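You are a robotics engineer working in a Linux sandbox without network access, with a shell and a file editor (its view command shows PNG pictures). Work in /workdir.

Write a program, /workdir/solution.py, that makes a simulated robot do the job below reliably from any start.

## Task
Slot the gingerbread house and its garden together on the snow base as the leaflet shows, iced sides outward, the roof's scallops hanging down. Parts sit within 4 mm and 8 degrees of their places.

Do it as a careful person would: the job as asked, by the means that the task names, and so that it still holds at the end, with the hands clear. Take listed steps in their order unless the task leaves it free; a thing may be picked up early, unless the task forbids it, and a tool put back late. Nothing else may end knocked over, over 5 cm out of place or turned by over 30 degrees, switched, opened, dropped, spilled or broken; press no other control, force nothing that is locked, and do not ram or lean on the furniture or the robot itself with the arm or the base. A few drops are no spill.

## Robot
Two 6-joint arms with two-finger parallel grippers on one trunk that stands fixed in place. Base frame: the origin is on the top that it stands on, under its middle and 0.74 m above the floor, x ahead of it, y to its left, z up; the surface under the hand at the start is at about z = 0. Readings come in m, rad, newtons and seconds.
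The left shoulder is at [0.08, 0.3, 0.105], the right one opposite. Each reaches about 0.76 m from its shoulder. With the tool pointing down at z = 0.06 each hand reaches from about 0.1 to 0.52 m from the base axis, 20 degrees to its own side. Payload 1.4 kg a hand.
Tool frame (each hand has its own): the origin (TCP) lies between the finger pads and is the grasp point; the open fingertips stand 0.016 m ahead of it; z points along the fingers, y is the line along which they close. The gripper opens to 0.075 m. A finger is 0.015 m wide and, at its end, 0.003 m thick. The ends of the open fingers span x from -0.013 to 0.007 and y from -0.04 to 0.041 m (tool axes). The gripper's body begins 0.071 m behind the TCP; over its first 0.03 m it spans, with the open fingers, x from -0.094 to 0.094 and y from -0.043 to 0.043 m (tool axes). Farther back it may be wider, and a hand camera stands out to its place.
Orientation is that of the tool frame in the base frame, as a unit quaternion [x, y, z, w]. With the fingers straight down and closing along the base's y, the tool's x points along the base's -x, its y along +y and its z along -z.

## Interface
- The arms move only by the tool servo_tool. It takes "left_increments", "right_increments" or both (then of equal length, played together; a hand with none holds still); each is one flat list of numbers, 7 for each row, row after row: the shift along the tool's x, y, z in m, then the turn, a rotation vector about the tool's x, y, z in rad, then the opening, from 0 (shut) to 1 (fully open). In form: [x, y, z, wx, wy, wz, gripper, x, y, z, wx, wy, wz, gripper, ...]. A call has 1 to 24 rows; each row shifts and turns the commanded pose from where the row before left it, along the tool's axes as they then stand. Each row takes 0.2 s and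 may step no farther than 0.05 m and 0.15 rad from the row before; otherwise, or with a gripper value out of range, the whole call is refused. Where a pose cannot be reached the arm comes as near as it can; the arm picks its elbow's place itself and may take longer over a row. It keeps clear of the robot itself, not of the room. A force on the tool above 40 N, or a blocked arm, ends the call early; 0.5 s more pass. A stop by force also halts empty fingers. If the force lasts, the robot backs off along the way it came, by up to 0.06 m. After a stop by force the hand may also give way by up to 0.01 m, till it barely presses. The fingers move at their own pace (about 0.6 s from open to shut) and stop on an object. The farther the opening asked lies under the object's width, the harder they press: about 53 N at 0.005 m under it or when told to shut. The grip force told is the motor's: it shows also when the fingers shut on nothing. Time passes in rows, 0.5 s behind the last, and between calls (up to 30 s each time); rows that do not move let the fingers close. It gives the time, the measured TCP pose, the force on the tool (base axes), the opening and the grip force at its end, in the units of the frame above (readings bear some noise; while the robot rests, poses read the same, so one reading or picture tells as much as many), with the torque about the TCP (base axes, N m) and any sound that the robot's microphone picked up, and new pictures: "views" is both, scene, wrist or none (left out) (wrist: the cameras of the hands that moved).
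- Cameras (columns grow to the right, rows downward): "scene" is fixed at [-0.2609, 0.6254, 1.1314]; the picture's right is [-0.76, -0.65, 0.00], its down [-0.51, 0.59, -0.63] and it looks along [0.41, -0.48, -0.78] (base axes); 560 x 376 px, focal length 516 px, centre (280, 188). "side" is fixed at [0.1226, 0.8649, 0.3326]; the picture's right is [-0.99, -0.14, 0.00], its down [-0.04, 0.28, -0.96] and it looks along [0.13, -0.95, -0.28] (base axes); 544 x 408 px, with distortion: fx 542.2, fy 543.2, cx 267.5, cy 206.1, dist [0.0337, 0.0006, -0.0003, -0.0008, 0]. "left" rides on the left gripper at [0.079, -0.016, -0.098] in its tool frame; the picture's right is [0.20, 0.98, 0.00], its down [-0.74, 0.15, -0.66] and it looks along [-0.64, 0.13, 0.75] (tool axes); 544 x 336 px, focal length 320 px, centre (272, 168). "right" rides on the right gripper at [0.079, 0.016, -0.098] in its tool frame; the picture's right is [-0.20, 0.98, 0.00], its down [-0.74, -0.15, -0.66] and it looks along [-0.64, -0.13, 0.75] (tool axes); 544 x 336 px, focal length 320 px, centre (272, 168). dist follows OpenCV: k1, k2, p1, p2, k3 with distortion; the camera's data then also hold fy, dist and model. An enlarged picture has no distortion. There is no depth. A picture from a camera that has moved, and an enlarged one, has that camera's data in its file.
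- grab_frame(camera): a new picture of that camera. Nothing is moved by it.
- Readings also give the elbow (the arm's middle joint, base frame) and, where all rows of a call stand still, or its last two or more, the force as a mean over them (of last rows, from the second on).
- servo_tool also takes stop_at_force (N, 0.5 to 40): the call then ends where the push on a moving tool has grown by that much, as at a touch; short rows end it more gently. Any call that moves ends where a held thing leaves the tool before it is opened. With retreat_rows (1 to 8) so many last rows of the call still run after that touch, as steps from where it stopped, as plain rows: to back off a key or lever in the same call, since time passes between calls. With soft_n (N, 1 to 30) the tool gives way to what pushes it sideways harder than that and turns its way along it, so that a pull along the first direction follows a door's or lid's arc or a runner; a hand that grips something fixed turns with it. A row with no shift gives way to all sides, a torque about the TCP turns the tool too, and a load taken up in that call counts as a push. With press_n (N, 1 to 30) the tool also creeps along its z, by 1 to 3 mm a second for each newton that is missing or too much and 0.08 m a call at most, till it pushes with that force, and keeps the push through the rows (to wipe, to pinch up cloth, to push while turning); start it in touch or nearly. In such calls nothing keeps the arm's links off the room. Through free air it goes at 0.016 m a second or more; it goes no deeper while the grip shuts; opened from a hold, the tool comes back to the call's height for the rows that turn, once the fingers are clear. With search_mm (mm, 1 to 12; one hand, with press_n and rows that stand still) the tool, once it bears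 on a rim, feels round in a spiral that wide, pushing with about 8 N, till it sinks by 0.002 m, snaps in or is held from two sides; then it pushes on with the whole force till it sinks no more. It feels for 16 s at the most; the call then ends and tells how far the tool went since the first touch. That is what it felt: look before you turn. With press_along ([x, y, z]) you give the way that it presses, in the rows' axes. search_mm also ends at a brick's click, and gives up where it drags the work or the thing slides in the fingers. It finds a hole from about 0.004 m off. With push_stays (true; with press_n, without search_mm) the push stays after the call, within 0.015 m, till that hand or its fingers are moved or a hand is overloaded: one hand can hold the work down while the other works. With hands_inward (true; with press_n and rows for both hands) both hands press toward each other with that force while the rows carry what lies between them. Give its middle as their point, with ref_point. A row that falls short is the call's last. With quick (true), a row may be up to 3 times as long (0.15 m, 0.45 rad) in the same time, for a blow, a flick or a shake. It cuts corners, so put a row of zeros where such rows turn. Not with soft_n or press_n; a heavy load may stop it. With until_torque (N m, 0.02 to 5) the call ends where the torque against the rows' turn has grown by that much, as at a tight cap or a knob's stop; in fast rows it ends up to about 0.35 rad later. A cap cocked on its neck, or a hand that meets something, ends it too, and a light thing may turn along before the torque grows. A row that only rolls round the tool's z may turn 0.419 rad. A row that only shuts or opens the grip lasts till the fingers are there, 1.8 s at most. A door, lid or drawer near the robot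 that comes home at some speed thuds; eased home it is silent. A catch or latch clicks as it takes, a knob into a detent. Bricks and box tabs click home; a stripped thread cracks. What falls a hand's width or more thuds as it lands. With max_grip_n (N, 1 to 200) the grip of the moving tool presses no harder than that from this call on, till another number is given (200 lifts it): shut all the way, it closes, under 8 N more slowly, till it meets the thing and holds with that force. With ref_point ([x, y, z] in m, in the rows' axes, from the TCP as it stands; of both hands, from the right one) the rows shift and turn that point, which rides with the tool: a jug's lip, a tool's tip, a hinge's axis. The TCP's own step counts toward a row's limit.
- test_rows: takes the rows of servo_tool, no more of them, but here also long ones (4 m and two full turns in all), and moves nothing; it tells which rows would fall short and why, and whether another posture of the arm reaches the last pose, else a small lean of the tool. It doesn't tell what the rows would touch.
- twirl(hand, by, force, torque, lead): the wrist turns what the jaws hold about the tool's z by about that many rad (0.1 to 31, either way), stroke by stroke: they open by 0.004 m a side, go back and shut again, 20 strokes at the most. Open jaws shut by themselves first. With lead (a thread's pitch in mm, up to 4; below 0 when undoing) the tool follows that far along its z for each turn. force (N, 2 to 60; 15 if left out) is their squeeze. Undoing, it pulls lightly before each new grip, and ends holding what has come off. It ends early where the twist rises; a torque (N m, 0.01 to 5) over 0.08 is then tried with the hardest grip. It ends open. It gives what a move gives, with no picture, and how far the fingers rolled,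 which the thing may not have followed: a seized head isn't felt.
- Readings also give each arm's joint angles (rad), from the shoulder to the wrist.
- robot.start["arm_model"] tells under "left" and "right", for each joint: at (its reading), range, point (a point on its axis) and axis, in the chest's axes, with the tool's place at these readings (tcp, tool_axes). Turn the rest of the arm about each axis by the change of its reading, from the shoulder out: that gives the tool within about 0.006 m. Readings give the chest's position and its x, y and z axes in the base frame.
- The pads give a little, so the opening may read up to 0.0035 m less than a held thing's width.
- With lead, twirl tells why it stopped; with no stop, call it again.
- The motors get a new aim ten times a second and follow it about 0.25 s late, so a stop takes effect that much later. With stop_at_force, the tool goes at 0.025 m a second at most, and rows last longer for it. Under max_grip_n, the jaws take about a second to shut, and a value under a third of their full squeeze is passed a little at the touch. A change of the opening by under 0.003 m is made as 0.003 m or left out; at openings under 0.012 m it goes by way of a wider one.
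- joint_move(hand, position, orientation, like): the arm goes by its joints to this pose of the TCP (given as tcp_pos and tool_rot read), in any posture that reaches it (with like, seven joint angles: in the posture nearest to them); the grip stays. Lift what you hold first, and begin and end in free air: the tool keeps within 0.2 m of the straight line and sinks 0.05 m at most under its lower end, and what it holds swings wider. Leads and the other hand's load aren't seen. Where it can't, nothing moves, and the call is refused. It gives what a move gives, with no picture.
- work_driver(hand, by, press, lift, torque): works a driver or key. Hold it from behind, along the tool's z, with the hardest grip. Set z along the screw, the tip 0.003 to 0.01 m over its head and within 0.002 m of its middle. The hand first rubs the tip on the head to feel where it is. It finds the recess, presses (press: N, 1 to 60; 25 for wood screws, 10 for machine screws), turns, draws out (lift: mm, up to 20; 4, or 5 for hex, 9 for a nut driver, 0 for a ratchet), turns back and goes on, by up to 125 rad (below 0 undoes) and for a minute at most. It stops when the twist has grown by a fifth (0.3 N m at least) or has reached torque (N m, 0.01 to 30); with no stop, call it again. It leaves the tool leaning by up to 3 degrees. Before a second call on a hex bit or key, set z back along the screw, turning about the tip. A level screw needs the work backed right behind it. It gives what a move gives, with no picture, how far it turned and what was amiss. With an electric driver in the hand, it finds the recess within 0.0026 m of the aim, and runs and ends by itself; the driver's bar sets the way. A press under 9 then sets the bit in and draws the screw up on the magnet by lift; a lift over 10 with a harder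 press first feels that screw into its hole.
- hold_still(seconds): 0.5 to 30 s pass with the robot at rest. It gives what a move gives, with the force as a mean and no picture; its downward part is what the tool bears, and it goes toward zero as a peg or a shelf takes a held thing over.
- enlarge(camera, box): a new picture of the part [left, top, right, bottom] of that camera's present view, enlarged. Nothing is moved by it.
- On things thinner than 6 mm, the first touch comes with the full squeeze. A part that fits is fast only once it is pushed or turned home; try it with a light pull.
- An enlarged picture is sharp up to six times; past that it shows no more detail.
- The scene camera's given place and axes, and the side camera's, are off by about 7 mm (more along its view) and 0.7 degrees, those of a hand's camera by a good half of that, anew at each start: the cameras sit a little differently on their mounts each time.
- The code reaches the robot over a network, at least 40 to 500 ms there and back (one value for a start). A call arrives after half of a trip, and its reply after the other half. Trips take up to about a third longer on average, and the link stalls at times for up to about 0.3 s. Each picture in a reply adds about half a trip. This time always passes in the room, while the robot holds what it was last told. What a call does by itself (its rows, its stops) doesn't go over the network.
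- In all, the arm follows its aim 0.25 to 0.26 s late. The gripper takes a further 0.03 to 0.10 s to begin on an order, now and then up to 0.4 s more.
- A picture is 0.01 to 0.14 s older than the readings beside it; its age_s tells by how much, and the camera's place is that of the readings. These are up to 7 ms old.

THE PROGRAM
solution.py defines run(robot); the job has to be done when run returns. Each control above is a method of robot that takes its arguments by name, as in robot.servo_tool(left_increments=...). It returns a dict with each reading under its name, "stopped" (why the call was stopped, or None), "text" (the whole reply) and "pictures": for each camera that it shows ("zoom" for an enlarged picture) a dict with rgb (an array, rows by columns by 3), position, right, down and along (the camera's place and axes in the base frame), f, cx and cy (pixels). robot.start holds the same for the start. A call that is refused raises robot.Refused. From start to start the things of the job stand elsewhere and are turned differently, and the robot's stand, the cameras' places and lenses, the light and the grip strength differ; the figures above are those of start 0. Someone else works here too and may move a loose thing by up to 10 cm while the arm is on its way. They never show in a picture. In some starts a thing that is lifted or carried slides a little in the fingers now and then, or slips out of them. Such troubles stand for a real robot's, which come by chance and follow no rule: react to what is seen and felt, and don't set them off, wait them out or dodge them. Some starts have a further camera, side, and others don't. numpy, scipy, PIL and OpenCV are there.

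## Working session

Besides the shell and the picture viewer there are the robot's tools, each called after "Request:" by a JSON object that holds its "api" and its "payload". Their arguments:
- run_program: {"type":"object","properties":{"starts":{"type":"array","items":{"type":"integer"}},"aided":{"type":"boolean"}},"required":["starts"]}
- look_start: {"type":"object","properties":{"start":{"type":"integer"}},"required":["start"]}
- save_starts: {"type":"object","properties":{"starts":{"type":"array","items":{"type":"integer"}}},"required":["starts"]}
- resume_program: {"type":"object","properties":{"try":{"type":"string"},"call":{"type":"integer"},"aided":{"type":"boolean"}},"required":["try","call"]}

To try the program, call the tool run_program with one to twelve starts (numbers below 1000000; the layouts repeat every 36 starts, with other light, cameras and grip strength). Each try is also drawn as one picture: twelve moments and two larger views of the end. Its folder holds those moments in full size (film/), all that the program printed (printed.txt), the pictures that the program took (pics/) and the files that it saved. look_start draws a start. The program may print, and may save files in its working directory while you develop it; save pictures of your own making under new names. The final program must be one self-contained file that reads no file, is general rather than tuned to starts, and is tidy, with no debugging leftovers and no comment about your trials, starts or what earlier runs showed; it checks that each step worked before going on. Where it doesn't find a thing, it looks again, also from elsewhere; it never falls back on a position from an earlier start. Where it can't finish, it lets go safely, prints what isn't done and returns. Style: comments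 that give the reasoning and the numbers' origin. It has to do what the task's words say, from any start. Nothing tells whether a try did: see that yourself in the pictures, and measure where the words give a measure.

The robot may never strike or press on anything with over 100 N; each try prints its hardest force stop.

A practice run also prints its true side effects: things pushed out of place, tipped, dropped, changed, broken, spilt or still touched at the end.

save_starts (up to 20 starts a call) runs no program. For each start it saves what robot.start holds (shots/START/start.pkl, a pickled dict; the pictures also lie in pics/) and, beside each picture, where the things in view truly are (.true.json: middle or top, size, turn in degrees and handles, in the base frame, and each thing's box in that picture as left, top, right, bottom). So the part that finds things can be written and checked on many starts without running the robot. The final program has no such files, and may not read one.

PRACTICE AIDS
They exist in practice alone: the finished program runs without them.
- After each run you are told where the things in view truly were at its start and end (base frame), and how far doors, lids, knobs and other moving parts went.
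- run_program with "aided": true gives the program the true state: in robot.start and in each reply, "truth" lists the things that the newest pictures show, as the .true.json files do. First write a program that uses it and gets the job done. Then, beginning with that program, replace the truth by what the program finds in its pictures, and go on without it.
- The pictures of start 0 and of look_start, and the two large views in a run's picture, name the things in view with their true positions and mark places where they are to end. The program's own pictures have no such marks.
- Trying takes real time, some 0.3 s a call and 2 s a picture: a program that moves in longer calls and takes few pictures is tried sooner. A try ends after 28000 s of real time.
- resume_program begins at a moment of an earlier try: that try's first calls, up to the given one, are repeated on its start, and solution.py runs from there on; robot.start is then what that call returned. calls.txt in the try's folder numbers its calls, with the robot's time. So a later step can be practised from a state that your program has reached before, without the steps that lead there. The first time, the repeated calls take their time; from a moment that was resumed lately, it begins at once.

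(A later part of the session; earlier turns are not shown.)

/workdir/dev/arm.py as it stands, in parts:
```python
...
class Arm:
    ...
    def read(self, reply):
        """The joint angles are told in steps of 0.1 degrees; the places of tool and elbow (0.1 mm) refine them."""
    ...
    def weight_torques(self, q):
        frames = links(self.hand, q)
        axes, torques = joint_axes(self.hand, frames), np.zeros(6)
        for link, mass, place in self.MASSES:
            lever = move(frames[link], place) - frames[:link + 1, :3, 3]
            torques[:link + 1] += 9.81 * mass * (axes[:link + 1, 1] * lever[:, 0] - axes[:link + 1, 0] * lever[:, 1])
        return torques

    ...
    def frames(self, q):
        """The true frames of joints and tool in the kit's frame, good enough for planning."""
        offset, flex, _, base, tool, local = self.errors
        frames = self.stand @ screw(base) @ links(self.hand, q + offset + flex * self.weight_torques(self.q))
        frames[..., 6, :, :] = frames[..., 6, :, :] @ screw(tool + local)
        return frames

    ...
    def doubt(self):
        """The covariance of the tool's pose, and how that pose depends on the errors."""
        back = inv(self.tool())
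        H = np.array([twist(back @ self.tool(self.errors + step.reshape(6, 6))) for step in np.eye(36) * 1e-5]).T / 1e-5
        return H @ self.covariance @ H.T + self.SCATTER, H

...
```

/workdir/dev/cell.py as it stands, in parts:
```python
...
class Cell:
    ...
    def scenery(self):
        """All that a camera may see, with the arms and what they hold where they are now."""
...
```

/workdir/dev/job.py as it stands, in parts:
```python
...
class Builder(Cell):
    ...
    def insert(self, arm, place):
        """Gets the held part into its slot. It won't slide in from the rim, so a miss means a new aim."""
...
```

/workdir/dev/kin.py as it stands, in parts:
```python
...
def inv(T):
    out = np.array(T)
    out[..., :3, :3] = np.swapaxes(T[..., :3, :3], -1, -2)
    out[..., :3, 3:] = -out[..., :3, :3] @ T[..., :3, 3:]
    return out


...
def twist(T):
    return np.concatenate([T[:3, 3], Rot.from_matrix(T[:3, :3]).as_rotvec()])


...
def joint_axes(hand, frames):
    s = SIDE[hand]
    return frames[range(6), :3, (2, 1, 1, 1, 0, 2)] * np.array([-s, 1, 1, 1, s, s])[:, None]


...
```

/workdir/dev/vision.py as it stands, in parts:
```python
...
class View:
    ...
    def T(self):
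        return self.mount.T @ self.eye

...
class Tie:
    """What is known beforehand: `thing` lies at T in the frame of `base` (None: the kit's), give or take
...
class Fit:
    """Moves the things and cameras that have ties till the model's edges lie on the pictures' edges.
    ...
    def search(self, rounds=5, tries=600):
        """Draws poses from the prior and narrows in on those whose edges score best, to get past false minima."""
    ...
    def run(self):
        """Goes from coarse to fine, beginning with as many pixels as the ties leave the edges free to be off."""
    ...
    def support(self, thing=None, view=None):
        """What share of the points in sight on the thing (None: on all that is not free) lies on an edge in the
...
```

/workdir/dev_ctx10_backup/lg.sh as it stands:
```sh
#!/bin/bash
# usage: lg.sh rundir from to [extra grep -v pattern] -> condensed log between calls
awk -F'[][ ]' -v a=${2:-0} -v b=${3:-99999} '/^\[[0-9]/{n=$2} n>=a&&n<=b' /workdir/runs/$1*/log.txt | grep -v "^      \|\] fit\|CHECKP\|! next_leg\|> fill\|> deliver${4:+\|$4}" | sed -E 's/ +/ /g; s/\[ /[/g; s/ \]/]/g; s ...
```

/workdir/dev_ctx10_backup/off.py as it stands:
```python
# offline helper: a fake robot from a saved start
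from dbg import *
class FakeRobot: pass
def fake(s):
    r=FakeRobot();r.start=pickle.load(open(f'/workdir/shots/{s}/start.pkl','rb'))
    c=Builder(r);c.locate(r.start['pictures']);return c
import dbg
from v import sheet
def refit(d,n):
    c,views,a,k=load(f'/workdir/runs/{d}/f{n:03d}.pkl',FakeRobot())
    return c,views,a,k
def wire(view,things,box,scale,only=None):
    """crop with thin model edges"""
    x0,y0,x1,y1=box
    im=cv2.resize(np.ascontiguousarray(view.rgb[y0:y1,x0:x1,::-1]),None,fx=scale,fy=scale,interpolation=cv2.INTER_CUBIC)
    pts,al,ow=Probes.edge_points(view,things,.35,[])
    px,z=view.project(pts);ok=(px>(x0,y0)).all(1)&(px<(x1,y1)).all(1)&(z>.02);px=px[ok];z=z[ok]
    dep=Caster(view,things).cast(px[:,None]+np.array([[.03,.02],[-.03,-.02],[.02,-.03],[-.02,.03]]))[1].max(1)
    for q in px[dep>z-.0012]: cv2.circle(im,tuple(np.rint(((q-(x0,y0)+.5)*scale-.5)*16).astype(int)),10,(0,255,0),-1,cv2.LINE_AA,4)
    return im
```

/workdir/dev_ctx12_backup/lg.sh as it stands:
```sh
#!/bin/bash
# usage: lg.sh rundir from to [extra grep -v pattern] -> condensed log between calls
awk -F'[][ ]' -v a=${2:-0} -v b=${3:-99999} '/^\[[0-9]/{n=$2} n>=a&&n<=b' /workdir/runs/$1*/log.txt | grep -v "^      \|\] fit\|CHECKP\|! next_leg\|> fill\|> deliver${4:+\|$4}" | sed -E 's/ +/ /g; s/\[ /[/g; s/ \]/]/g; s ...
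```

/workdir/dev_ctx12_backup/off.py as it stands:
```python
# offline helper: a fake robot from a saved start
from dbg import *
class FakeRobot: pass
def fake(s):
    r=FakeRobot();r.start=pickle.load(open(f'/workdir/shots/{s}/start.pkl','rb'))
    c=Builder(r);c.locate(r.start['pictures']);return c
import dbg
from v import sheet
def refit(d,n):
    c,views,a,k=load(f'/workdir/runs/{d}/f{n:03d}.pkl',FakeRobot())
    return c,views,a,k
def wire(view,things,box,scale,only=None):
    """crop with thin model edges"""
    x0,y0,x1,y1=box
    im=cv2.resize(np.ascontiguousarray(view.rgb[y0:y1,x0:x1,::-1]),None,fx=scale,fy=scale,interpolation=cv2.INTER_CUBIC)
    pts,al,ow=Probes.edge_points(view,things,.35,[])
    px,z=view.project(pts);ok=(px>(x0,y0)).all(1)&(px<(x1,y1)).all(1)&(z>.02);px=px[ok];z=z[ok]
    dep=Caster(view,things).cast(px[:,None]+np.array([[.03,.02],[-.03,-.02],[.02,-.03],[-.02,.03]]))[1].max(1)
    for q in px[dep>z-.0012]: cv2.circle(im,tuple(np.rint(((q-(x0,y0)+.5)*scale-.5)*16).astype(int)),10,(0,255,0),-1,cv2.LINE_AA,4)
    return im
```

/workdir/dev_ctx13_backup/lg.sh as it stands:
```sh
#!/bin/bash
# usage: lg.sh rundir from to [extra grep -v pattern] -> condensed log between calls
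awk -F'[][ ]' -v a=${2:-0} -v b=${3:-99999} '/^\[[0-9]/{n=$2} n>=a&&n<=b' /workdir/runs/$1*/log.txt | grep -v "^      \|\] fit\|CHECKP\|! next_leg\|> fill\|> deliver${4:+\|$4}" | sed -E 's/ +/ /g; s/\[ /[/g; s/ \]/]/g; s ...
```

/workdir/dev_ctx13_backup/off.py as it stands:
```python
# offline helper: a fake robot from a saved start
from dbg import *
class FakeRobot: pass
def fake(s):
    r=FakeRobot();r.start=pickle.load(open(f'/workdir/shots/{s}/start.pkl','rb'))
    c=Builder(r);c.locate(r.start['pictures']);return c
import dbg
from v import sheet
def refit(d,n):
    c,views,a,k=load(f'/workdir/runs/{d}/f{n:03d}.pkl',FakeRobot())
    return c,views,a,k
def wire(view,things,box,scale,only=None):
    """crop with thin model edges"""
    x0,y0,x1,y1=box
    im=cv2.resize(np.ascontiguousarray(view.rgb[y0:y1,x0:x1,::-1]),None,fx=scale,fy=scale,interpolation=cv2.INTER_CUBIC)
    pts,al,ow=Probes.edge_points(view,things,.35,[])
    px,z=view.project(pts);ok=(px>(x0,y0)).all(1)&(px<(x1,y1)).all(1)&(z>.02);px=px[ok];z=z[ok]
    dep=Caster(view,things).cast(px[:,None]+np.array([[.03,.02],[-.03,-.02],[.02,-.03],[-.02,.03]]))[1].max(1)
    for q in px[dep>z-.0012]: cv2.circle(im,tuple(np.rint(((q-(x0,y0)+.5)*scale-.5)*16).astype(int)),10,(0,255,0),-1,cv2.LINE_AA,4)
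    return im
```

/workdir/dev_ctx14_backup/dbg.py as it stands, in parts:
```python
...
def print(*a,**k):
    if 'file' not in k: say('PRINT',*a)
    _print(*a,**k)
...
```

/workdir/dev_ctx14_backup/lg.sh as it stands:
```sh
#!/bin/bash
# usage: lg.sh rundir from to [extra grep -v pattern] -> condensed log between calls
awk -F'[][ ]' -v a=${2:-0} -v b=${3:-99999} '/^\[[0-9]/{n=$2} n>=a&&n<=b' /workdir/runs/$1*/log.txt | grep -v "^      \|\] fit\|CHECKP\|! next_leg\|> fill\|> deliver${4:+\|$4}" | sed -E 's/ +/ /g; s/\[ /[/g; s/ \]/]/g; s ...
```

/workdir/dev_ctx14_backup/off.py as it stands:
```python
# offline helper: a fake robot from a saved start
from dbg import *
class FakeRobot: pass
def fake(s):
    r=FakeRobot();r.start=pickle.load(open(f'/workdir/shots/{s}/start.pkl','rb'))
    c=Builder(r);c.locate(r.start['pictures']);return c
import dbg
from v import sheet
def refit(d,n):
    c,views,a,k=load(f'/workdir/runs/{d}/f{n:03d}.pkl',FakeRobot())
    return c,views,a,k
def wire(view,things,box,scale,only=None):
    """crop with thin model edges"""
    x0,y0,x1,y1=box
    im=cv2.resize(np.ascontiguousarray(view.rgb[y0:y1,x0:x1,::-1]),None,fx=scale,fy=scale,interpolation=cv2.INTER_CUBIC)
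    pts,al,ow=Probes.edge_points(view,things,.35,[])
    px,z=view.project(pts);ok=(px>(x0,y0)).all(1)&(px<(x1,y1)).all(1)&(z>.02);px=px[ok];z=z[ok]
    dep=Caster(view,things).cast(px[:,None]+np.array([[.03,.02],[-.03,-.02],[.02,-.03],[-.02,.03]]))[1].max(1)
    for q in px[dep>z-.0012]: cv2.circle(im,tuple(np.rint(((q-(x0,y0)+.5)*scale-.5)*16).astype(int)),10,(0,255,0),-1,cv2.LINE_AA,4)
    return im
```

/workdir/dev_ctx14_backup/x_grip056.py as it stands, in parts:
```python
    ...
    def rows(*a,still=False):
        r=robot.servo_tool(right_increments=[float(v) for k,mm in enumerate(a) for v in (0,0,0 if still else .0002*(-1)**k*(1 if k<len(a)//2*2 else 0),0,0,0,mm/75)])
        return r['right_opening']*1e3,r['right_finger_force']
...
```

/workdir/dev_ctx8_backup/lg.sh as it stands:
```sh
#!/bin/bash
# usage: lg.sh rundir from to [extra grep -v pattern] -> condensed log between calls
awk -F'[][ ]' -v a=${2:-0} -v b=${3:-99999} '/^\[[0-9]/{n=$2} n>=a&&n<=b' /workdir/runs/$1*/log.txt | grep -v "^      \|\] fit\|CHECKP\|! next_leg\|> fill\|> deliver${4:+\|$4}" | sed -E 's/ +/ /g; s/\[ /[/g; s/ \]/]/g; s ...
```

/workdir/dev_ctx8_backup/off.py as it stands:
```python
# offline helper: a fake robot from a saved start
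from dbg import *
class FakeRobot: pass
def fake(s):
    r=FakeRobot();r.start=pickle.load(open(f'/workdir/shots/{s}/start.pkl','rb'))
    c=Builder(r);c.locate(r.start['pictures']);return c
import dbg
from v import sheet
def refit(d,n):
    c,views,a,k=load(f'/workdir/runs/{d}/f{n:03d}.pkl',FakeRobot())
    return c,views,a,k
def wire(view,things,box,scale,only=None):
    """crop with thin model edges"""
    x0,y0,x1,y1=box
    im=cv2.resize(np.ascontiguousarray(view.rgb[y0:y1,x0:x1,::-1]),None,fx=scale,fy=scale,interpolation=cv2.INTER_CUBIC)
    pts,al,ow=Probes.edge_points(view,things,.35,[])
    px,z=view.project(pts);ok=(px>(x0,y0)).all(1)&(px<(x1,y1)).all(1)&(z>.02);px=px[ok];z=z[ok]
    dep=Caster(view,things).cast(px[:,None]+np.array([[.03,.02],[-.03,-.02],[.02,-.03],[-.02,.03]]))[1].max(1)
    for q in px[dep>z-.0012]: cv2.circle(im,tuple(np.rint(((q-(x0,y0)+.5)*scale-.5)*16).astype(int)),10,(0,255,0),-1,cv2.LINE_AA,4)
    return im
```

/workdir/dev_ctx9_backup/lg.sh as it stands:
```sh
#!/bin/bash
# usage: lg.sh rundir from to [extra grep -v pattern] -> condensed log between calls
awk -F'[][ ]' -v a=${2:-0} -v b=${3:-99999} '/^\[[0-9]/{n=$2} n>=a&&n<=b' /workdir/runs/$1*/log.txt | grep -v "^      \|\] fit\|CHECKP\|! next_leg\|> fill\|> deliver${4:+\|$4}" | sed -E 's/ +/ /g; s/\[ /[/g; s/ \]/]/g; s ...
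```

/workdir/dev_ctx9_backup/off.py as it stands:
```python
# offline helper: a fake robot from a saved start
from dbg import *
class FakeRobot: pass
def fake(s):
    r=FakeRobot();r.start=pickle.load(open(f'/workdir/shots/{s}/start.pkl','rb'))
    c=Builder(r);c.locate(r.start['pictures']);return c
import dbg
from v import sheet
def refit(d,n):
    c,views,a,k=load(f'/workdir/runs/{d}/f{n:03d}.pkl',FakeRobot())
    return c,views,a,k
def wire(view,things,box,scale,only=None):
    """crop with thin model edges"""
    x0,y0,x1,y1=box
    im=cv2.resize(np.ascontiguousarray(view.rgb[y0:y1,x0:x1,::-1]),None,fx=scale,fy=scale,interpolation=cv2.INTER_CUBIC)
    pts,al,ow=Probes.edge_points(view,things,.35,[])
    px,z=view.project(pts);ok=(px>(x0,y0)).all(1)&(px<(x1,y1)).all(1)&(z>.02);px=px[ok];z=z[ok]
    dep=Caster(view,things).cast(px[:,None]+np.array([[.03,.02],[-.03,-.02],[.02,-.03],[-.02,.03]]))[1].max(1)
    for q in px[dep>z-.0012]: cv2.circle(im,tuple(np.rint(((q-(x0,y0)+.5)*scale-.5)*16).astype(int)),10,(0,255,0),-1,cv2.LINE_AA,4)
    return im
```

View /tmp/k3.png

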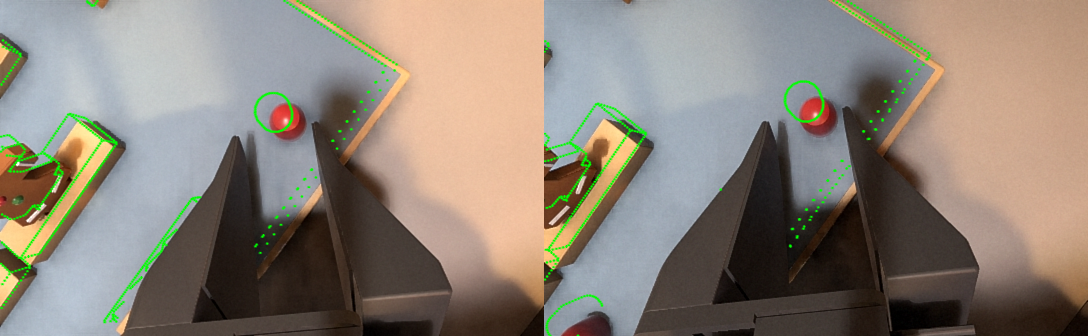

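```bash
cd /workdir; grep -E "=====|PRINT|  ! (approach|take|lift|look|pinch|confirm|insert|bring)|next_leg|> find|SLIDEMISS|REPLY|> insert|straighten" runs/066_start42/log.txt | awk '/===== ridge/{f=1} f' | sed -E 's/ +/ /g; s/\[ /[/g; s/EMPTY//; s/^\[([0-9]+) [0-9]+\]/\1/; s/> next_leg \([0-9]+\)/leg/' | grep -v "PRINT.*should" | cut -c1-150 | head -52
```

```text
519 ===== ridge
519 leg ridge  left [300. 392. 19.] [0. 0. 0.] -> ridge [395. 25. 133.3] [0. 0. 0.] grasp [-6.5 0. 18.3] [180. 30. 180.] w36
532 SLIDEMISS 4.1 left ridge [0. 0.7 -3.6]
542 SLIDEMISS 5.9 left ridge [4.3 -4.3 1.3]
573 > insert (32) l tips [-0.8 1.7 0.3 -0.8 1. 1.8] rot [-0. -0.9 -0.4] F5.3 f[3.2 -3.5 2.9] True
578 ===== back gumdrop
578 leg back gumdrop  left [280.1 -121. 9. ] [-0. -0. 15.2] -> back gumdrop [426. 25. 141.3] [0. 0. 0.] grasp [-5.6 3.3 23.3] [180. 30. 150.] w17
617 > insert (14) l tips [1. -0.4 -0.8 1. -0.4 -0.8] rot [1.2 1.3 -0.6] F3.9 f[-1.8 1.3 -0.5] True
622 ===== front gumdrop
622 leg front gumdrop  left [200.7 -137. 0. ] [0. 0. -90.8] -> front gumdrop [364. 25. 141.3] [0. 0. 0.] grasp [-0. -3.4 24.6] [-180. 15. -90.] w17
666 > insert (16) l tips [0.9 -0.1 -0.4 0.9 -0.1 -0.4] rot [1.3 1.5 -0.3] F4.1 f[-1.6 1.2 -0.8] True
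671 ===== chimney
671 leg chimney  right [452.4 -310.1 9. ] [0. -0.9 -50.3] -> chimney [395. 25. 141.3] [0. 0. 0.] grasp [-7.7 0. 35.2] [180. 40. 180.] w20
680 ! approach Lost ['chimney'] 
693 > find (13) chimney [360.1 -307. 8.9] [0. -0.6 -53.2] True
693 leg chimney  right [360.1 -307. 8.9] [0. -0.6 -53.2] -> chimney [395. 25. 141.3] [0. 0. 0.] grasp [-0. -7.7 35.2] [-180. 40. -90.] w20
728 > insert (13) r tips [0.1 0.8 0.8 0.2 0.8 0.3] rot [-1.2 1.4 -0.4] F2.8 f[-0.8 -1. 1.1] True
733 ===== left stick
733 leg left stick  right [385. -345. 12.] [0. 0. 0.] -> left stick [302. 51. 17.] [0. 0. 0.] grasp [0. 3. 47.2] [-180. -30. -90.] w10
782 > insert (24) r tips [0.1 -1.2 0.6 0.1 -1.2 0.6] rot [-2.1 1. -0. ] F8.0 f[-0.9 -0.9 2.6] True
788 ===== right stick
788 leg right stick  right [455. -345. 12.] [0. 0. 0.] -> right stick [302. -1. 17.] [0. 0. 0.] grasp [-0.8 -1.3 47.8] [180. -15. 60.] w10
857 SLIDEMISS 5.9 right stick [-7.3 -3.8 -0.1]
860 > insert (39) r tips [-4.2 2.3 3.6 -4.2 2.3 3.6] rot [-0.4 -0.5 1.8] F9.2 f[-7.3 -3.8 -0.1] True
863 SLIDEMISS 5.9 right None [3.5 3.7 0. ]
876 ! confirm Lost ['stick'] 
918 > find (42) stick [302. -1. 17.] [0. 0. 0.] False
967 > find (49) stick [330. -300. 0.] [0. 0. 0.] False
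967 leg right stick  
967 PRINT right stick: no part was found that a hand can take there
967 ===== tree
967 leg tree  right [320. -155. 12.] [0. 0. 0.] -> tree [288. 97. 17.] [0. 0. 0.] grasp [-0. -1.8 54.8] [-180. 15. -90.] w7
1014 > insert (24) r tips [-0.8 -0.7 3.9 -0.8 -0.7 3.2] rot [-1.3 0.9 -0.1] F4.3 f[-1.1 -1.9 0.8] True
1019 ===== man
1019 leg man  right [320. -240. 12.] [0. 0. 0.] -> man [288. -47. 17.] [0. 0. 0.] grasp [-0. -1.8 66.8] [-180. 15. -90.] w7
1059 > insert (15) r tips [-0.5 -0.8 2.7 -0.5 -0.8 2.1] rot [-1.3 1.2 -0. ] F6.2 f[-0.4 -1. 0.2] True
1075 ===== left fence
1075 leg left fence  left [240. -155. 12.] [0. 0. 0.] -> left fence [238. 85. 17.] [0. 0. 0.] grasp [0. 1.8 30.8] [180. 15. 90.] w7
1123 > insert (17) l tips [-0.6 1. 2.9 -0.5 0.9 4.4] rot [1.5 1.7 -0. ] F6.2 f[-0.4 1.8 1. ] True
1128 ===== right fence
1128 leg right fence  right [240. -245. 12.] [0. 0. 0.] -> right fence [238. -35. 17.] [0. 0. 0.] grasp [-0. -0. 31.] [-180. 0. -90.] w7
1171 > insert (17) r tips [-0.8 -1.2 4.2 -0.4 -1.3 2.7] rot [-1.4 1.3 -0.4] F6.6 f[-0.9 -1.1 -0.1] True
1209 ! confirm Lost ['gumdrop'] 
1216 > straighten (0) ridge  False
1216 ===== right stick
1282 > find (66) gumdrop [364. 25. 141.3] [0. 0. 0.] False
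1327 > find (45) stick [330. -300. 0.] [0. 0. 0.] False
1327 leg right stick  
1327 PRINT right stick: no part was found that a hand can take there
1350 > straighten (0) ridge  False
1350 ===== right stick
1394 > find (44) stick [330. -300. 0.] [0. 0. 0.] False
```

```bash
cd /workdir; dev/lg.sh 066_start42 812 880 "settle" | cut -c1-140 | head -40; dev/lg.sh 066_start42 1176 1216 | grep -v "wall\|fence\|roof" | head -24
```

```text
821 > look (3) r tips [-0.5 -1.4 22.7 -0.5 -1.4 22.7] rot [-0.8 -0.3 0.1] F9.5 f[-1.1 0.1 0.] 0.47
821 > bring (12) r tips [-0.5 -1.4 22.7 -0.5 -1.4 22.7] rot [-0.8 -0.3 0.1] F9.5 f[-1.1 0.1 0.] 
826 > look (3) r tips [-0.5 -0.2 16.3 -0.5 -0.2 16.3] rot [-0.1 0. 0.] F9.8 f[1. 0.1 -0.1] 0.38
839 > look (3) r tips [0.7 1.4 15.7 0.7 1.4 15.7] rot [0.3 -0. 0.] F9.5 f[-0.3 -0.2 -0.4] 0.44
848 > dip (1) r tips [-0.2 -1.2 4.8 -0.2 -1.2 4.8] rot [-1.3 0.8 0.] F9.5 f[-0.3 -1.6 1.] 
851 > look (3) r tips [-0.2 -1.2 4.8 -0.2 -1.2 4.8] rot [-1.3 0.8 0.] F9.5 f[-0.3 -1.6 1.] 0.28
852 > dip (1) r tips [-0.3 -1.8 -0.6 -0.3 -1.8 -0.6] rot [-2. 1.1 -0.] F9.8 f[-1.8 -2.8 2.6] 
855 SEATJUMP 137 [2. -0.2 1.6 -0.4 491.3 -0.1] share 0.58
855 > look (3) r tips [21.3 -13.8 4.7 21.3 -13.8 4.7] rot [-16.1 -23.3 0.5] F9.8 f[-1.8 -2.8 2.6] 0.58
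857 SLIDEMISS 5.9 right stick [-7.3 -3.8 -0.1]
860 > look (3) r tips [-4.2 2.3 3.6 -4.2 2.3 3.6] rot [-0.4 -0.5 1.8] F9.2 f[-7.3 -3.8 -0.1] 0.17
860 > insert (39) r tips [-4.2 2.3 3.6 -4.2 2.3 3.6] rot [-0.4 -0.5 1.8] F9.2 f[-7.3 -3.8 -0.1] True
863 SLIDEMISS 5.9 right None [3.5 3.7 0.]
876 polish 142 stick 0.17 x6 [302. -1. 17.] [0. 0. 0.]
876 > likeness (0) stick [302. -1. 17.] [0. 0. 0.] -0.12
876 ! confirm Lost ['stick'] 
876 ! inspect Lost ['stick'] 
876 PRINT right stick: the stick is not where it should be
1176 > inspect (3) right tcp [238.5 -34.3 80.] [178.9 -2.3 -89.6] open 20.8 F0.1 
1196 polish 220 window 0.42 x2 [447.9 24.4 27.2] [-0.3 -0.1 -179.7]
1196 > likeness (0) window [447.9 24.4 27.2] [-0.3 -0.1 -179.7] 0.01
1196 polish 221 door 0.72 x1 [342.6 24. 26.9] [-0.2 0.1 0.5]
1196 polish 224 ridge 0.18 x2 [394.4 25.2 133.] [-0.1 0. -0.2]
1196 > likeness (0) ridge [394.4 25.2 133.] [-0.1 0. -0.2] -0.31
1203 polish 227 ridge 0.63 x2 [398.2 12.5 133.7] [-0.6 0.2 12.8]
1203 > confirm (7) ridge 
1203 polish 228 gumdrop 0.10 x2 [425.9 24.6 141.1] [0.6 1.2 0.7]
1203 > likeness (0) gumdrop [425.9 24.6 141.1] [0.6 1.2 0.7] 0.03
1203 polish 229 gumdrop 0.08 x2 [364. 24.3 140.8] [-0. -0.5 0.5]
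1203 > likeness (0) gumdrop [364. 24.3 140.8] [-0. -0.5 0.5] -0.29
1209 polish 232 gumdrop 0.12 x6 [364. 25. 141.3] [0. 0. 0.]
1209 > likeness (0) gumdrop [364. 25. 141.3] [0. 0. 0.] -0.64
1209 ! confirm Lost ['gumdrop'] 
1209 PRINT front gumdrop: the gumdrop is not where it should be
1209 polish 233 chimney 0.67 x2 [398.1 13.1 141.1] [0.6 1.2 3.8]
1216 polish 236 chimney 0.56 x1 [398.9 12.7 140.6] [0.4 0.4 6.8]
1216 > confirm (7) chimney 
1216 polish 237 stick 0.62 x1 [302.2 50.6 17.] [0.2 0. 0.]
1216 polish 238 tree 0.58 x1 [287.5 96.8 17.] [0.1 0.1 -0.2]
1216 polish 239 man 0.56 x1 [288. -47.6 16.6] [-0.1 -0.5 -0.]
1216 > review (40) 
1216 > straighten (0) ridge False
```

View /workdir/runs/066_start42/film.png

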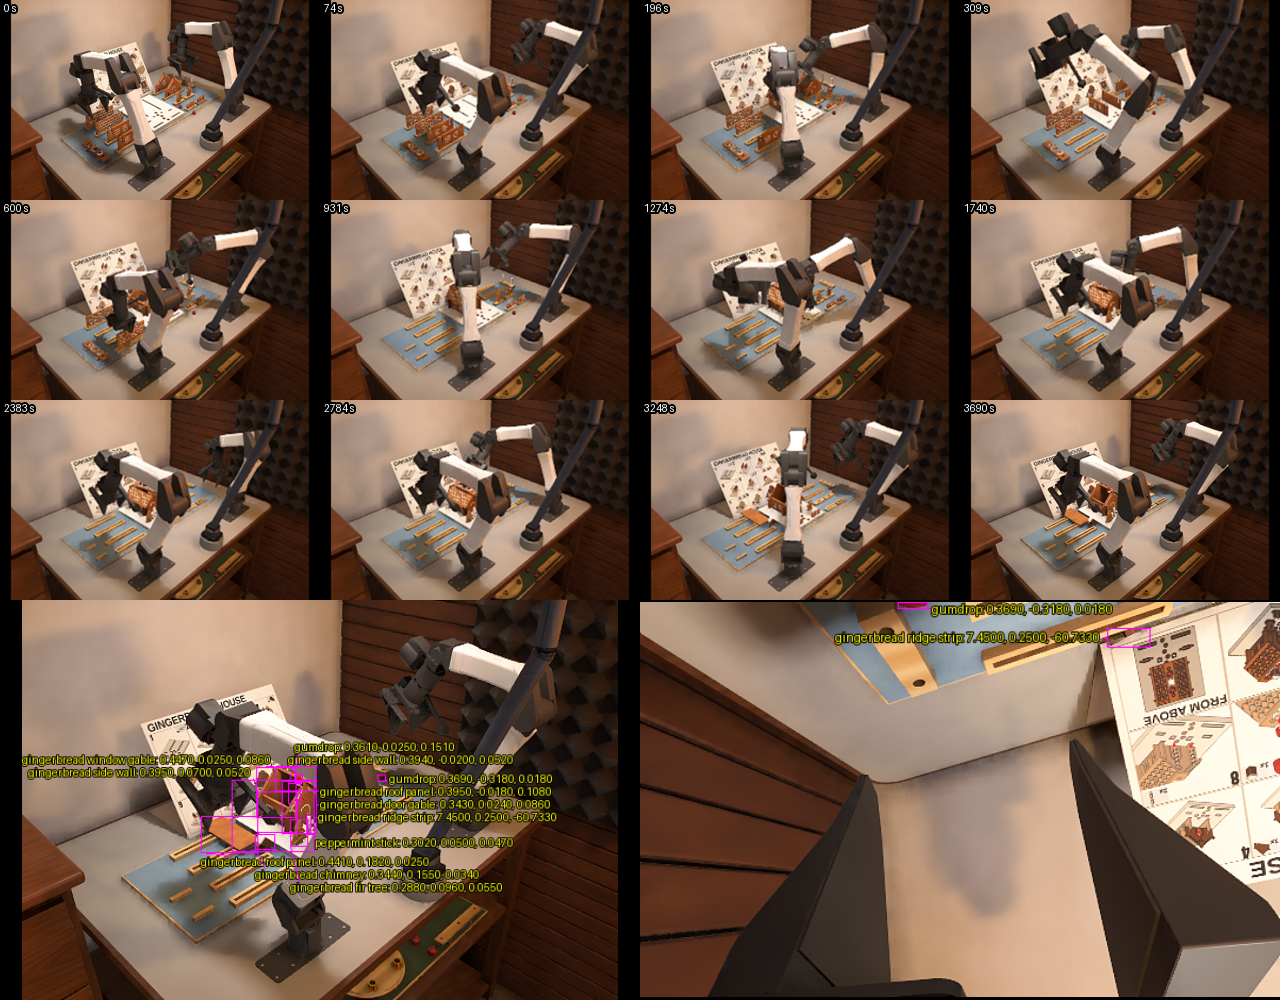

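```bash
cd /workdir; python3 - <<'E'
import re,glob,collections,numpy as np
S=[];rows=[]
for d in sorted(glob.glob('runs/06[146]*')):
    L=open(d+'/log.txt').read().splitlines()
    for i,l in enumerate(L):
        m=re.match(r'\[(\d+) \d+\] fit (\d+) \S+ x(\d)(W?) share (\S+)',l)
        if not m: continue
        v=re.findall(r'\| (left|right) f(\d+) (\S+) d',l)
        best={}
        for h,f,s in v: best[h]=max(best.get(h,0),float(s))
        nxt=next((re.search(r'[>!] (\w+)',x).group(1) for x in L[i+1:i+8] if re.search(r'\]\s+[>!] \w+',x)),'')
        for h,s in best.items():
            S.append(s)
            if s<0.4: rows.append((d[5:],int(m[2]),h[0],s,len(v),nxt))
S=np.array(S);print(len(S),np.histogram(S,np.arange(0,1.01,.1))[0])
print(collections.Counter((r[4],r[5]) for r in rows))
print([r for r in rows if r[4]==1][:60])
E
grep -h "SEATJUMP" runs/05[048]*/log.txt runs/066*/log.txt | awk '{gsub(/[][]/," "); if ($9>120||$9<-120) print}' | sed -E 's/ +/ /g' | head -20; grep -l SEATJUMP runs/05[048]*/log.txt | wc -l
```

```text
5655 [ 103   22   27   26   51  181  529 1405 2440  871]
Counter({(2, 'look'): 75, (3, 'look'): 55, (1, 'spot'): 26, (1, 'approach'): 7, (1, 'pinch'): 5, (3, 'inspect'): 3, (1, ''): 3, (2, 'inspect'): 2, (1, 'likeness'): 2})
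[('061_start17', 2, 'r', 0.17, 1, ''), ('066_start38', 1, 'l', 0, 1, ''), ('066_start38', 8, 'r', 0.12, 1, 'spot'), ('066_start38', 9, 'r', 0.19, 1, 'spot'), ('066_start38', 11, 'r', 0.2, 1, 'spot'), ('066_start38', 12, 'r', 0.1, 1, 'spot'), ('066_start38', 13, 'r', 0.07, 1, 'spot'), ('066_start38', 14, 'r', 0.11, 1, 'spot'), ('066_start38', 17, 'r', 0.24, 1, 'spot'), ('066_start38', 18, 'r', 0.05, 1, 'spot'), ('066_start38', 21, 'r', 0.28, 1, 'spot'), ('066_start38', 22, 'r', 0.26, 1, 'spot'), ('066_start38', 24, 'r', 0.3, 1, 'spot'), ('066_start38', 32, 'r', 0.11, 1, 'spot'), ('066_start38', 40, 'r', 0.25, 1, 'spot'), ('066_start38', 42, 'r', 0.37, 1, 'spot'), ('066_start38', 58, 'r', 0.22, 1, 'spot'), ('066_start38', 59, 'r', 0.21, 1, 'spot'), ('066_start38', 61, 'r', 0.15, 1, 'spot'), ('066_start38', 62, 'r', 0.14, 1, 'spot'), ('066_start38', 64, 'r', 0.12, 1, 'spot'), ('066_start38', 65, 'r', 0.09, 1, 'spot'), ('066_start38', 83, 'r', 0.33, 1, 'pinch'), ('066_start41', 41, 'r', 0.33, 1, 'pinch'), ('066_start41', 132, 'r', 0.21, 1, 'approach'), ('066_start41', 133, 'l', 0.31, 1, 'approach'), ('066_start41', 134, 'l', 0.31, 1, 'pinch'), ('066_start41', 141, 'r', 0.24, 1, 'approach'), ('066_start42', 379, 'r', 0.29, 1, 'spot'), ('066_start42', 380, 'r', 0.31, 1, 'spot'), ('066_start42', 403, 'l', 0.27, 1, 'likeness'), ('066_start42', 404, 'r', 0.39, 1, 'spot'), ('066_start42', 405, 'r', 0.3, 1, 'spot'), ('066_start42', 473, 'l', 0.39, 1, 'likeness'), ('066_start43', 38, 'r', 0.32, 1, 'pinch'), ('066_start43', 103, 'r', 0.15, 1, 'approach'), ('066_start43', 110, 'r', 0.14, 1, 'approach'), ('066_start43', 137, 'r', 0.14, 1, 'approach'), ('066_start45', 1, 'l', 0, 1, ''), ('066_start45', 13, 'r', 0.23, 1, 'spot'), ('066_start45', 23, 'r', 0, 1, 'spot'), ('066_start45', 121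, 'r', 0, 1, 'approach'), ('066_start45', 122, 'r', 0, 1, 'pinch')]
 264 482 SEATJUMP 55 -1.3 0.7 -0.8 0.9 123.1 5.4 share 0.52
 297 540 SEATJUMP 61 -1.5 1.1 -0.8 -0.3 126. 4.6 share 0.52
 341 611 SEATJUMP 68 -2.4 0.1 -0.6 3.7 135.7 -1.1 share 0.57
 855 1667 SEATJUMP 137 2. -0.2 1.6 -0.4 491.3 -0.1 share 0.58
 905 2026 SEATJUMP 152 1.5 -0. -2. 0.4 -358.4 -0.4 share 0.57
 868 1642 SEATJUMP 142 2.2 -0.6 2.5 -0.9 470.9 -0.2 share 0.58
9
```

View /workdir/runs/066_start42/f137.jpg

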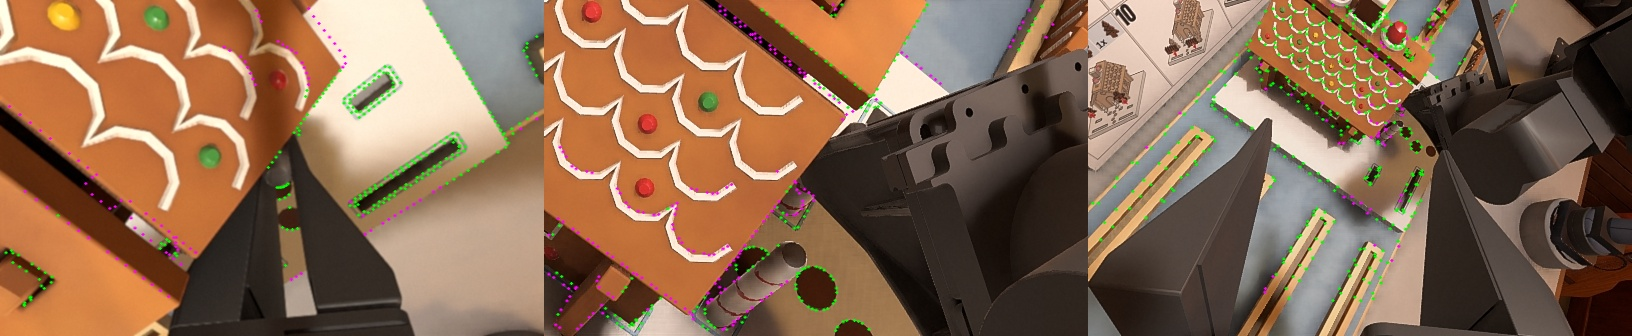

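```bash
cd /workdir; grep -E "\] fit " runs/066_start38/log.txt | head -24 | sed -E 's/ +/ /g; s/share 0.00 //' | cut -c1-100; python3 - <<'E'
import cv2,numpy as np
ims=[cv2.imread(f'/workdir/runs/066_start38/f{n:03d}.jpg') for n in (2,8,9,10,11,12)]
cv2.imwrite('/tmp/k3.png',np.vstack([np.hstack(ims[:3]),np.hstack(ims[3:])]))
E
```

```text
[4 8] fit 1 0.0s x1 | left f320 0.00 d[-0. 0. 0. 0. 0. 0.]
[8 13] fit 2 0.3s x1 | right f320 0.66 d[ 22.5 -7.2 1.8 30. -72.1 -52.6]
[11 18] fit 3 0.3s x1 | left f320 0.94 d[ 0.2 -0.7 -0.1 20. -42.5 -6.2]
[14 24] fit 4 0.2s x1 | left f320 0.85 d[-0.2 -0.2 0.6 1.2 6.8 2.7]
[17 28] fit 5 0.2s x1 | left f320 0.79 d[ 0.4 -0.7 0.3 0. 2.9 1.7]
[20 33] fit 6 0.1s x1 | left f320 0.87 d[-0.2 0.1 -0.2 -0. -0.6 -1.7]
[23 39] fit 7 0.1s x1 | left f320 0.82 d[-0.2 0. 0.1 1.7 -1.1 0.6]
[28 48] fit 8 0.1s x1 | right f320 0.12 d[ 1.6 0.2 -2. 3.4 0.7 -0.6]
[31 54] fit 9 0.1s x1 | right f320 0.19 d[-4.3 -2.2 -1.4 5.5 -4.5 7.8]
[34 60] fit 10 0.2s x1 | right f320 0.61 d[ 9.9 -12.6 0. -83.3 -6.7 44.8]
[38 67] fit 11 0.1s x1 | right f320 0.20 d[ 2.1 -2.7 -0.3 17.1 11.3 -1.2]
[41 73] fit 12 0.2s x1 | right f320 0.10 d[ -1.2 2.8 -6. -27. 10.1 -1.8]
[46 88] fit 13 0.3s x1 | right f320 0.07 d[1.6 0.1 1.6 0.8 2.1 1. ]
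[49 94] fit 14 0.3s x1 | right f320 0.11 d[-0.8 -0.9 -1. 3.1 -3.7 -7. ]
[53 123] fit 16 0.3s x1 | right f320 0.48 d[ -8.6 -7.5 -9. 12.7 -1.9 -16.7]
[56 140] fit 17 0.3s x1 | right f320 0.24 d[ 1.6 -0.7 -0.5 -2.4 5.7 -0.6]
[59 154] fit 18 0.1s x1 | right f320 0.05 d[ 0.8 0.7 -1. 3.8 -0.8 2.1]
[62 173] fit 19 0.0s x1 | right f320 0.63 d[ 1.6 -2.9 -0.6 -2.5 2.5 -11.5]
[63 182] fit 20 0.1s x1 | right f320 0.71 d[ 0.4 -0.9 -0.1 -1.4 -0.7 -3.5]
[66 196] fit 21 0.1s x1 | right f320 0.28 d[ 1.2 -0.7 -1.5 -0.1 0.3 -4.2]
[69 212] fit 22 0.1s x1 | right f320 0.26 d[ -0.5 0.4 7.6 -31. 24.3 -9.9]
[72 228] fit 23 0.2s x1 | right f320 0.51 d[ 0.6 3.8 7.8 -35.6 23.4 -13.8]
[75 245] fit 24 0.1s x1 | right f320 0.30 d[ -1. -0.2 2.3 -2.9 -1.8 -10. ]
[81 270] fit 25 0.1s x1 | left f320 0.86 d[-0.2 -0.2 0.3 1.1 0.8 -1.9]
```

View /tmp/k3.png

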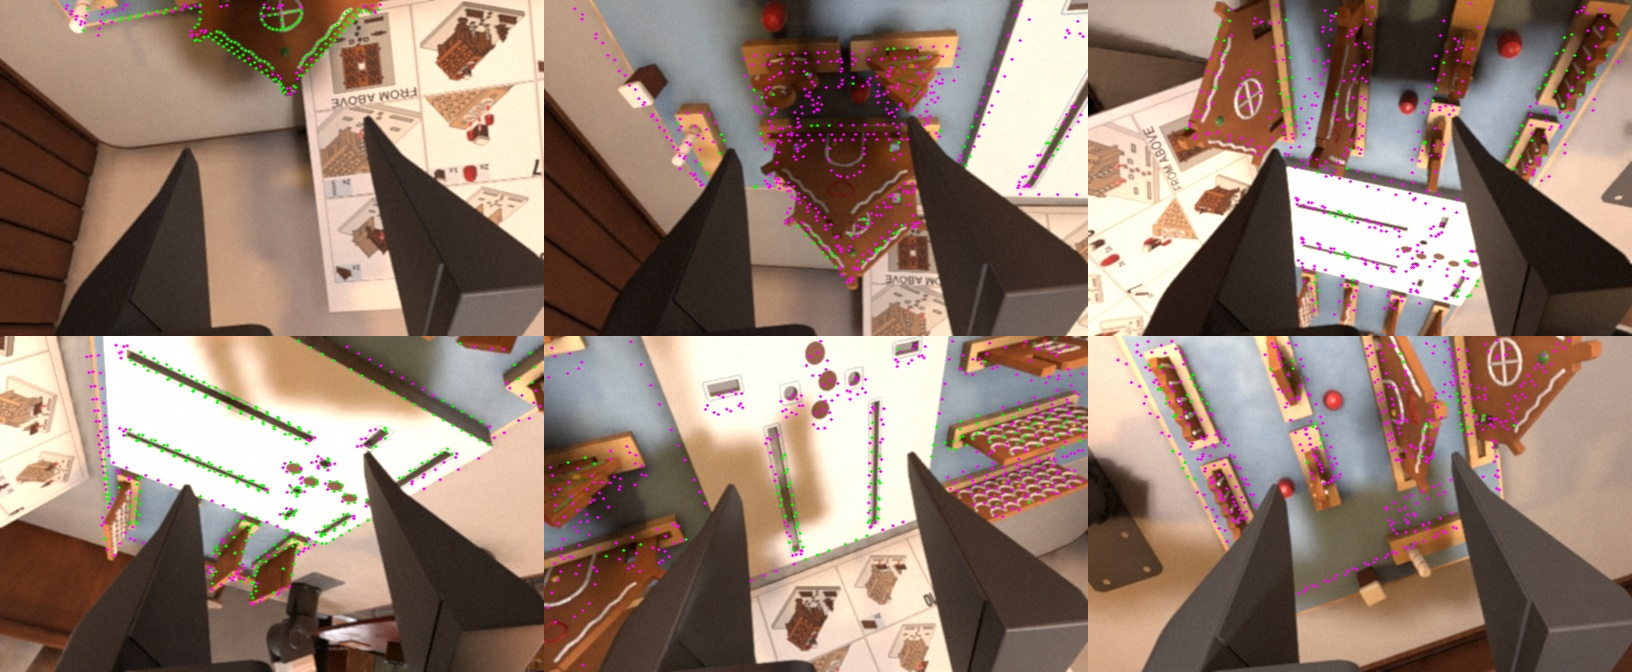

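```bash
cd /workdir; cat > /tmp/k5.py <<'E'
import sys,warnings;sys.path.insert(0,'/workdir/dev');warnings.simplefilter('ignore')
from off import *
for d,n in [('066_start41',132),('066_start41',133),('066_start41',134),('066_start41',141),('066_start43',103),('066_start43',110),('066_start43',137),('066_start45',121),('066_start41',41),('066_start43',38),('066_start38',83)]:
    c,views,a,k=refit(d,n);v=views[0];arm=c.arms[v.mount.name]
    things=c.scenery();T0=arm.body.T
    f=Fit([(v,things)],[Tie(arm.body,None,T0,arm.doubt()[0]+np.diag([.003]*3+[.025]*3)**2)]).run()
    tw=twist(inv(T0)@arm.body.T)
    fr=arm.frames(arm.q);ax=joint_axes(arm.hand,fr);R=T0[:3,:3]
    J=np.vstack([(np.cross(ax,fr[6,:3,3]-fr[:6,:3,3])@R).T/.2,(ax@R).T]);b=np.r_[tw[:3]/.2,tw[3:]]
    dq=np.linalg.solve(J.T@J+.01*np.eye(6),J.T@b)
    print(d[4:],n,arm.hand[0],'n',len(f.probes[0].px),'sup %.2f'%f.support(view=v),'tw',tw*1e3,'dq',dq*1e3,'q',arm.q,'tau',arm.weight_torques(arm.q)[3:]*10,'play',arm.play)
E
python3 /tmp/k5.py | sed -E 's/ +/ /g'
cat > /tmp/k6.py <<'E'
import sys,warnings,glob,re;sys.path.insert(0,'/workdir/dev');warnings.simplefilter('ignore')
from off import *
out=[]
for d in sorted(glob.glob('/workdir/runs/06[146]*')):
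    s=d[14:]
    for n in (3,8):
        c,views,a,k=refit(s,n);v=views[0];arm=c.arms[v.mount.name]
        arm.errors, arm.covariance = arm.GUESS.copy(), np.diag(arm.DOUBT.ravel() ** 2)
        things=c.scenery();T0=arm.body.T
        f=Fit([(v,things)],[Tie(arm.body,None,T0,arm.doubt()[0])]).run()
        out.append('%s%s %.2f(%.0f)'%(s[9:],arm.hand[0],f.support(view=v),np.linalg.norm(twist(inv(T0)@arm.body.T)[:3])*1e3))
print(' '.join(out))
E
python3 /tmp/k6.py
```

```text
start41 132 r n 214 sup 0.71 tw [ 3.7 -6.3 3.8 -1.7 -7.8 -10.7] dq [-42.7 17.3 -12.6 -41.2 -6.8 -66.3] q [ 0.8 -0.4 2.8 0.9 2.4 -1.7] tau [-1.6 -3.9 -0.1] play [-0.1 1. 0.3 -1. 0.8 -1. ]
start41 133 l n 355 sup 0.30 tw [ 0.6 0.6 -0.1 -0.2 -1.5 2.6] dq [-0.8 -3.9 9.2 -6.3 -0.4 -3.2] q [1.3 1. 0.9 0.5 1.6 0. ] tau [11.3 0.1 -0. ] play [ 0.9 1. -1. -1. -0.2 0.6]
start41 134 l n 261 sup 0.41 tw [-0.1 1.4 0.2 6.4 -2.3 -3.4] dq [-4.7 -1.2 3.4 -4.1 -9.6 0.1] q [1.3 1.1 0.7 0.5 1.5 0. ] tau [11.2 0.1 -0. ] play [ 1. 1. 1. 1. -0.1 -0. ]
start41 141 r n 221 sup 0.75 tw [ 3.4 -6.7 3.1 -3.3 -7.5 -12.9] dq [-37.2 22.4 -16.2 -35.7 -6.8 -59.7] q [ 0.8 -0.4 2.8 0.9 2.4 -1.7] tau [-1.5 -3.9 -0.1] play [ 1. 1. 0.8 -1. 0.8 -0.6]
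start43 103 r n 175 sup 0.75 tw [ 5.2 -6.2 8.3 -6.8 -6.8 -5.3] dq [-72.6 27.9 -5.2 -79.5 -7.5 -96.3] q [ 0.7 -0.4 2.8 0.8 2.3 -1.6] tau [-1. -3.8 -0. ] play [ 1. 1. 0.7 -0.8 0.7 -0.9]
start43 110 r n 173 sup 0.74 tw [ 5.3 -6. 8.4 -12. -6.7 -8.6] dq [-73.4 33.4 -8.1 -76.3 -6.9 -96.1] q [ 0.7 -0.4 2.8 0.8 2.3 -1.6] tau [-1.1 -3.8 -0. ] play [ 0.7 1. 0.6 -0.2 0.6 -1. ]
start43 137 r n 183 sup 0.71 tw [ 5.1 -5.8 8.6 -10.7 -7.6 -8. ] dq [-74. 31.8 -6. -78.5 -8.2 -97.1] q [ 0.7 -0.4 2.8 0.8 2.3 -1.6] tau [-1. -3.8 -0. ] play [ 1. 1. 0.7 -0.7 1. -1. ]
start45 121 r n 77 sup 0.71 tw [ 0. -0.7 0.6 2.2 7.8 0.9] dq [-11.2 1.7 1.1 -1.3 -7.5 -9. ] q [-1.3 -0.6 2.5 1.1 1.9 1.2] tau [ 2.3 -1.5 -0. ] play [-0.8 -1. 1. -0.9 0.7 0.8]
start41 41 r n 327 sup 0.80 tw [-0.5 -6.8 3.7 -9.1 3. 1.2] dq [ 6.5 40. -58.1 21.5 2.4 3.1] q [ 0.1 0.7 1.1 1.4 0.8 -1.6] tau [-1. 3.3 -0. ] play [ 0.8 1. -0.6 0.9 -0.2 -1. ]
start43 38 r n 329 sup 0.71 tw [ 3.5 -6.8 2.2 1.7 3.6 4.6] dq [ -1.7 29.9 -34.5 2.6 3.6 4.6] q [ 0.1 0.7 1.1 1.4 0.8 -1.5] tau [-1.1 3.4 -0.1] play [ 0.9 1. 0.7 1. 0.8 -1. ]
start38 83 r n 422 sup 0.41 tw [-0.2 0.8 -0.5 14.8 10.8 7. ] dq [ -3.3 17.6 -22.7 22.1 -6.8 0.4] q [-0.2 0.6 1.4 1.3 1.3 1.4] tau [-3. 1.7 0.1] play [1. 1. 1. 1. 0.3 1. ]
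13l 0.92(8) 13r 0.82(9) 14l 0.92(2) 14r 0.83(4) 15l 0.91(11) 15r 0.84(17) 17l 0.87(9) 17r 0.79(13) 18l 0.93(6) 18r 0.83(9) 3l 0.90(8) 3r 0.78(10) 0l 0.93(4) 0r 0.83(8) 13l 0.91(8) 13r 0.80(9) 15l 0.92(11) 15r 0.82(17) 18l 0.93(7) 18r 0.83(10) 19l 0.87(11) 19r 0.79(9) 3l 0.90(8) 3r 0.79(10) 38l 0.94(1) 38r 0.57(3) 41l 0.90(7) 41r 0.75(15) 42l 0.91(10) 42r 0.78(17) 43l 0.92(8) 43r 0.81(6) 45l 0.92(8) 45r 0.71(12) 52l 0.85(5) 52r 0.82(8)
```

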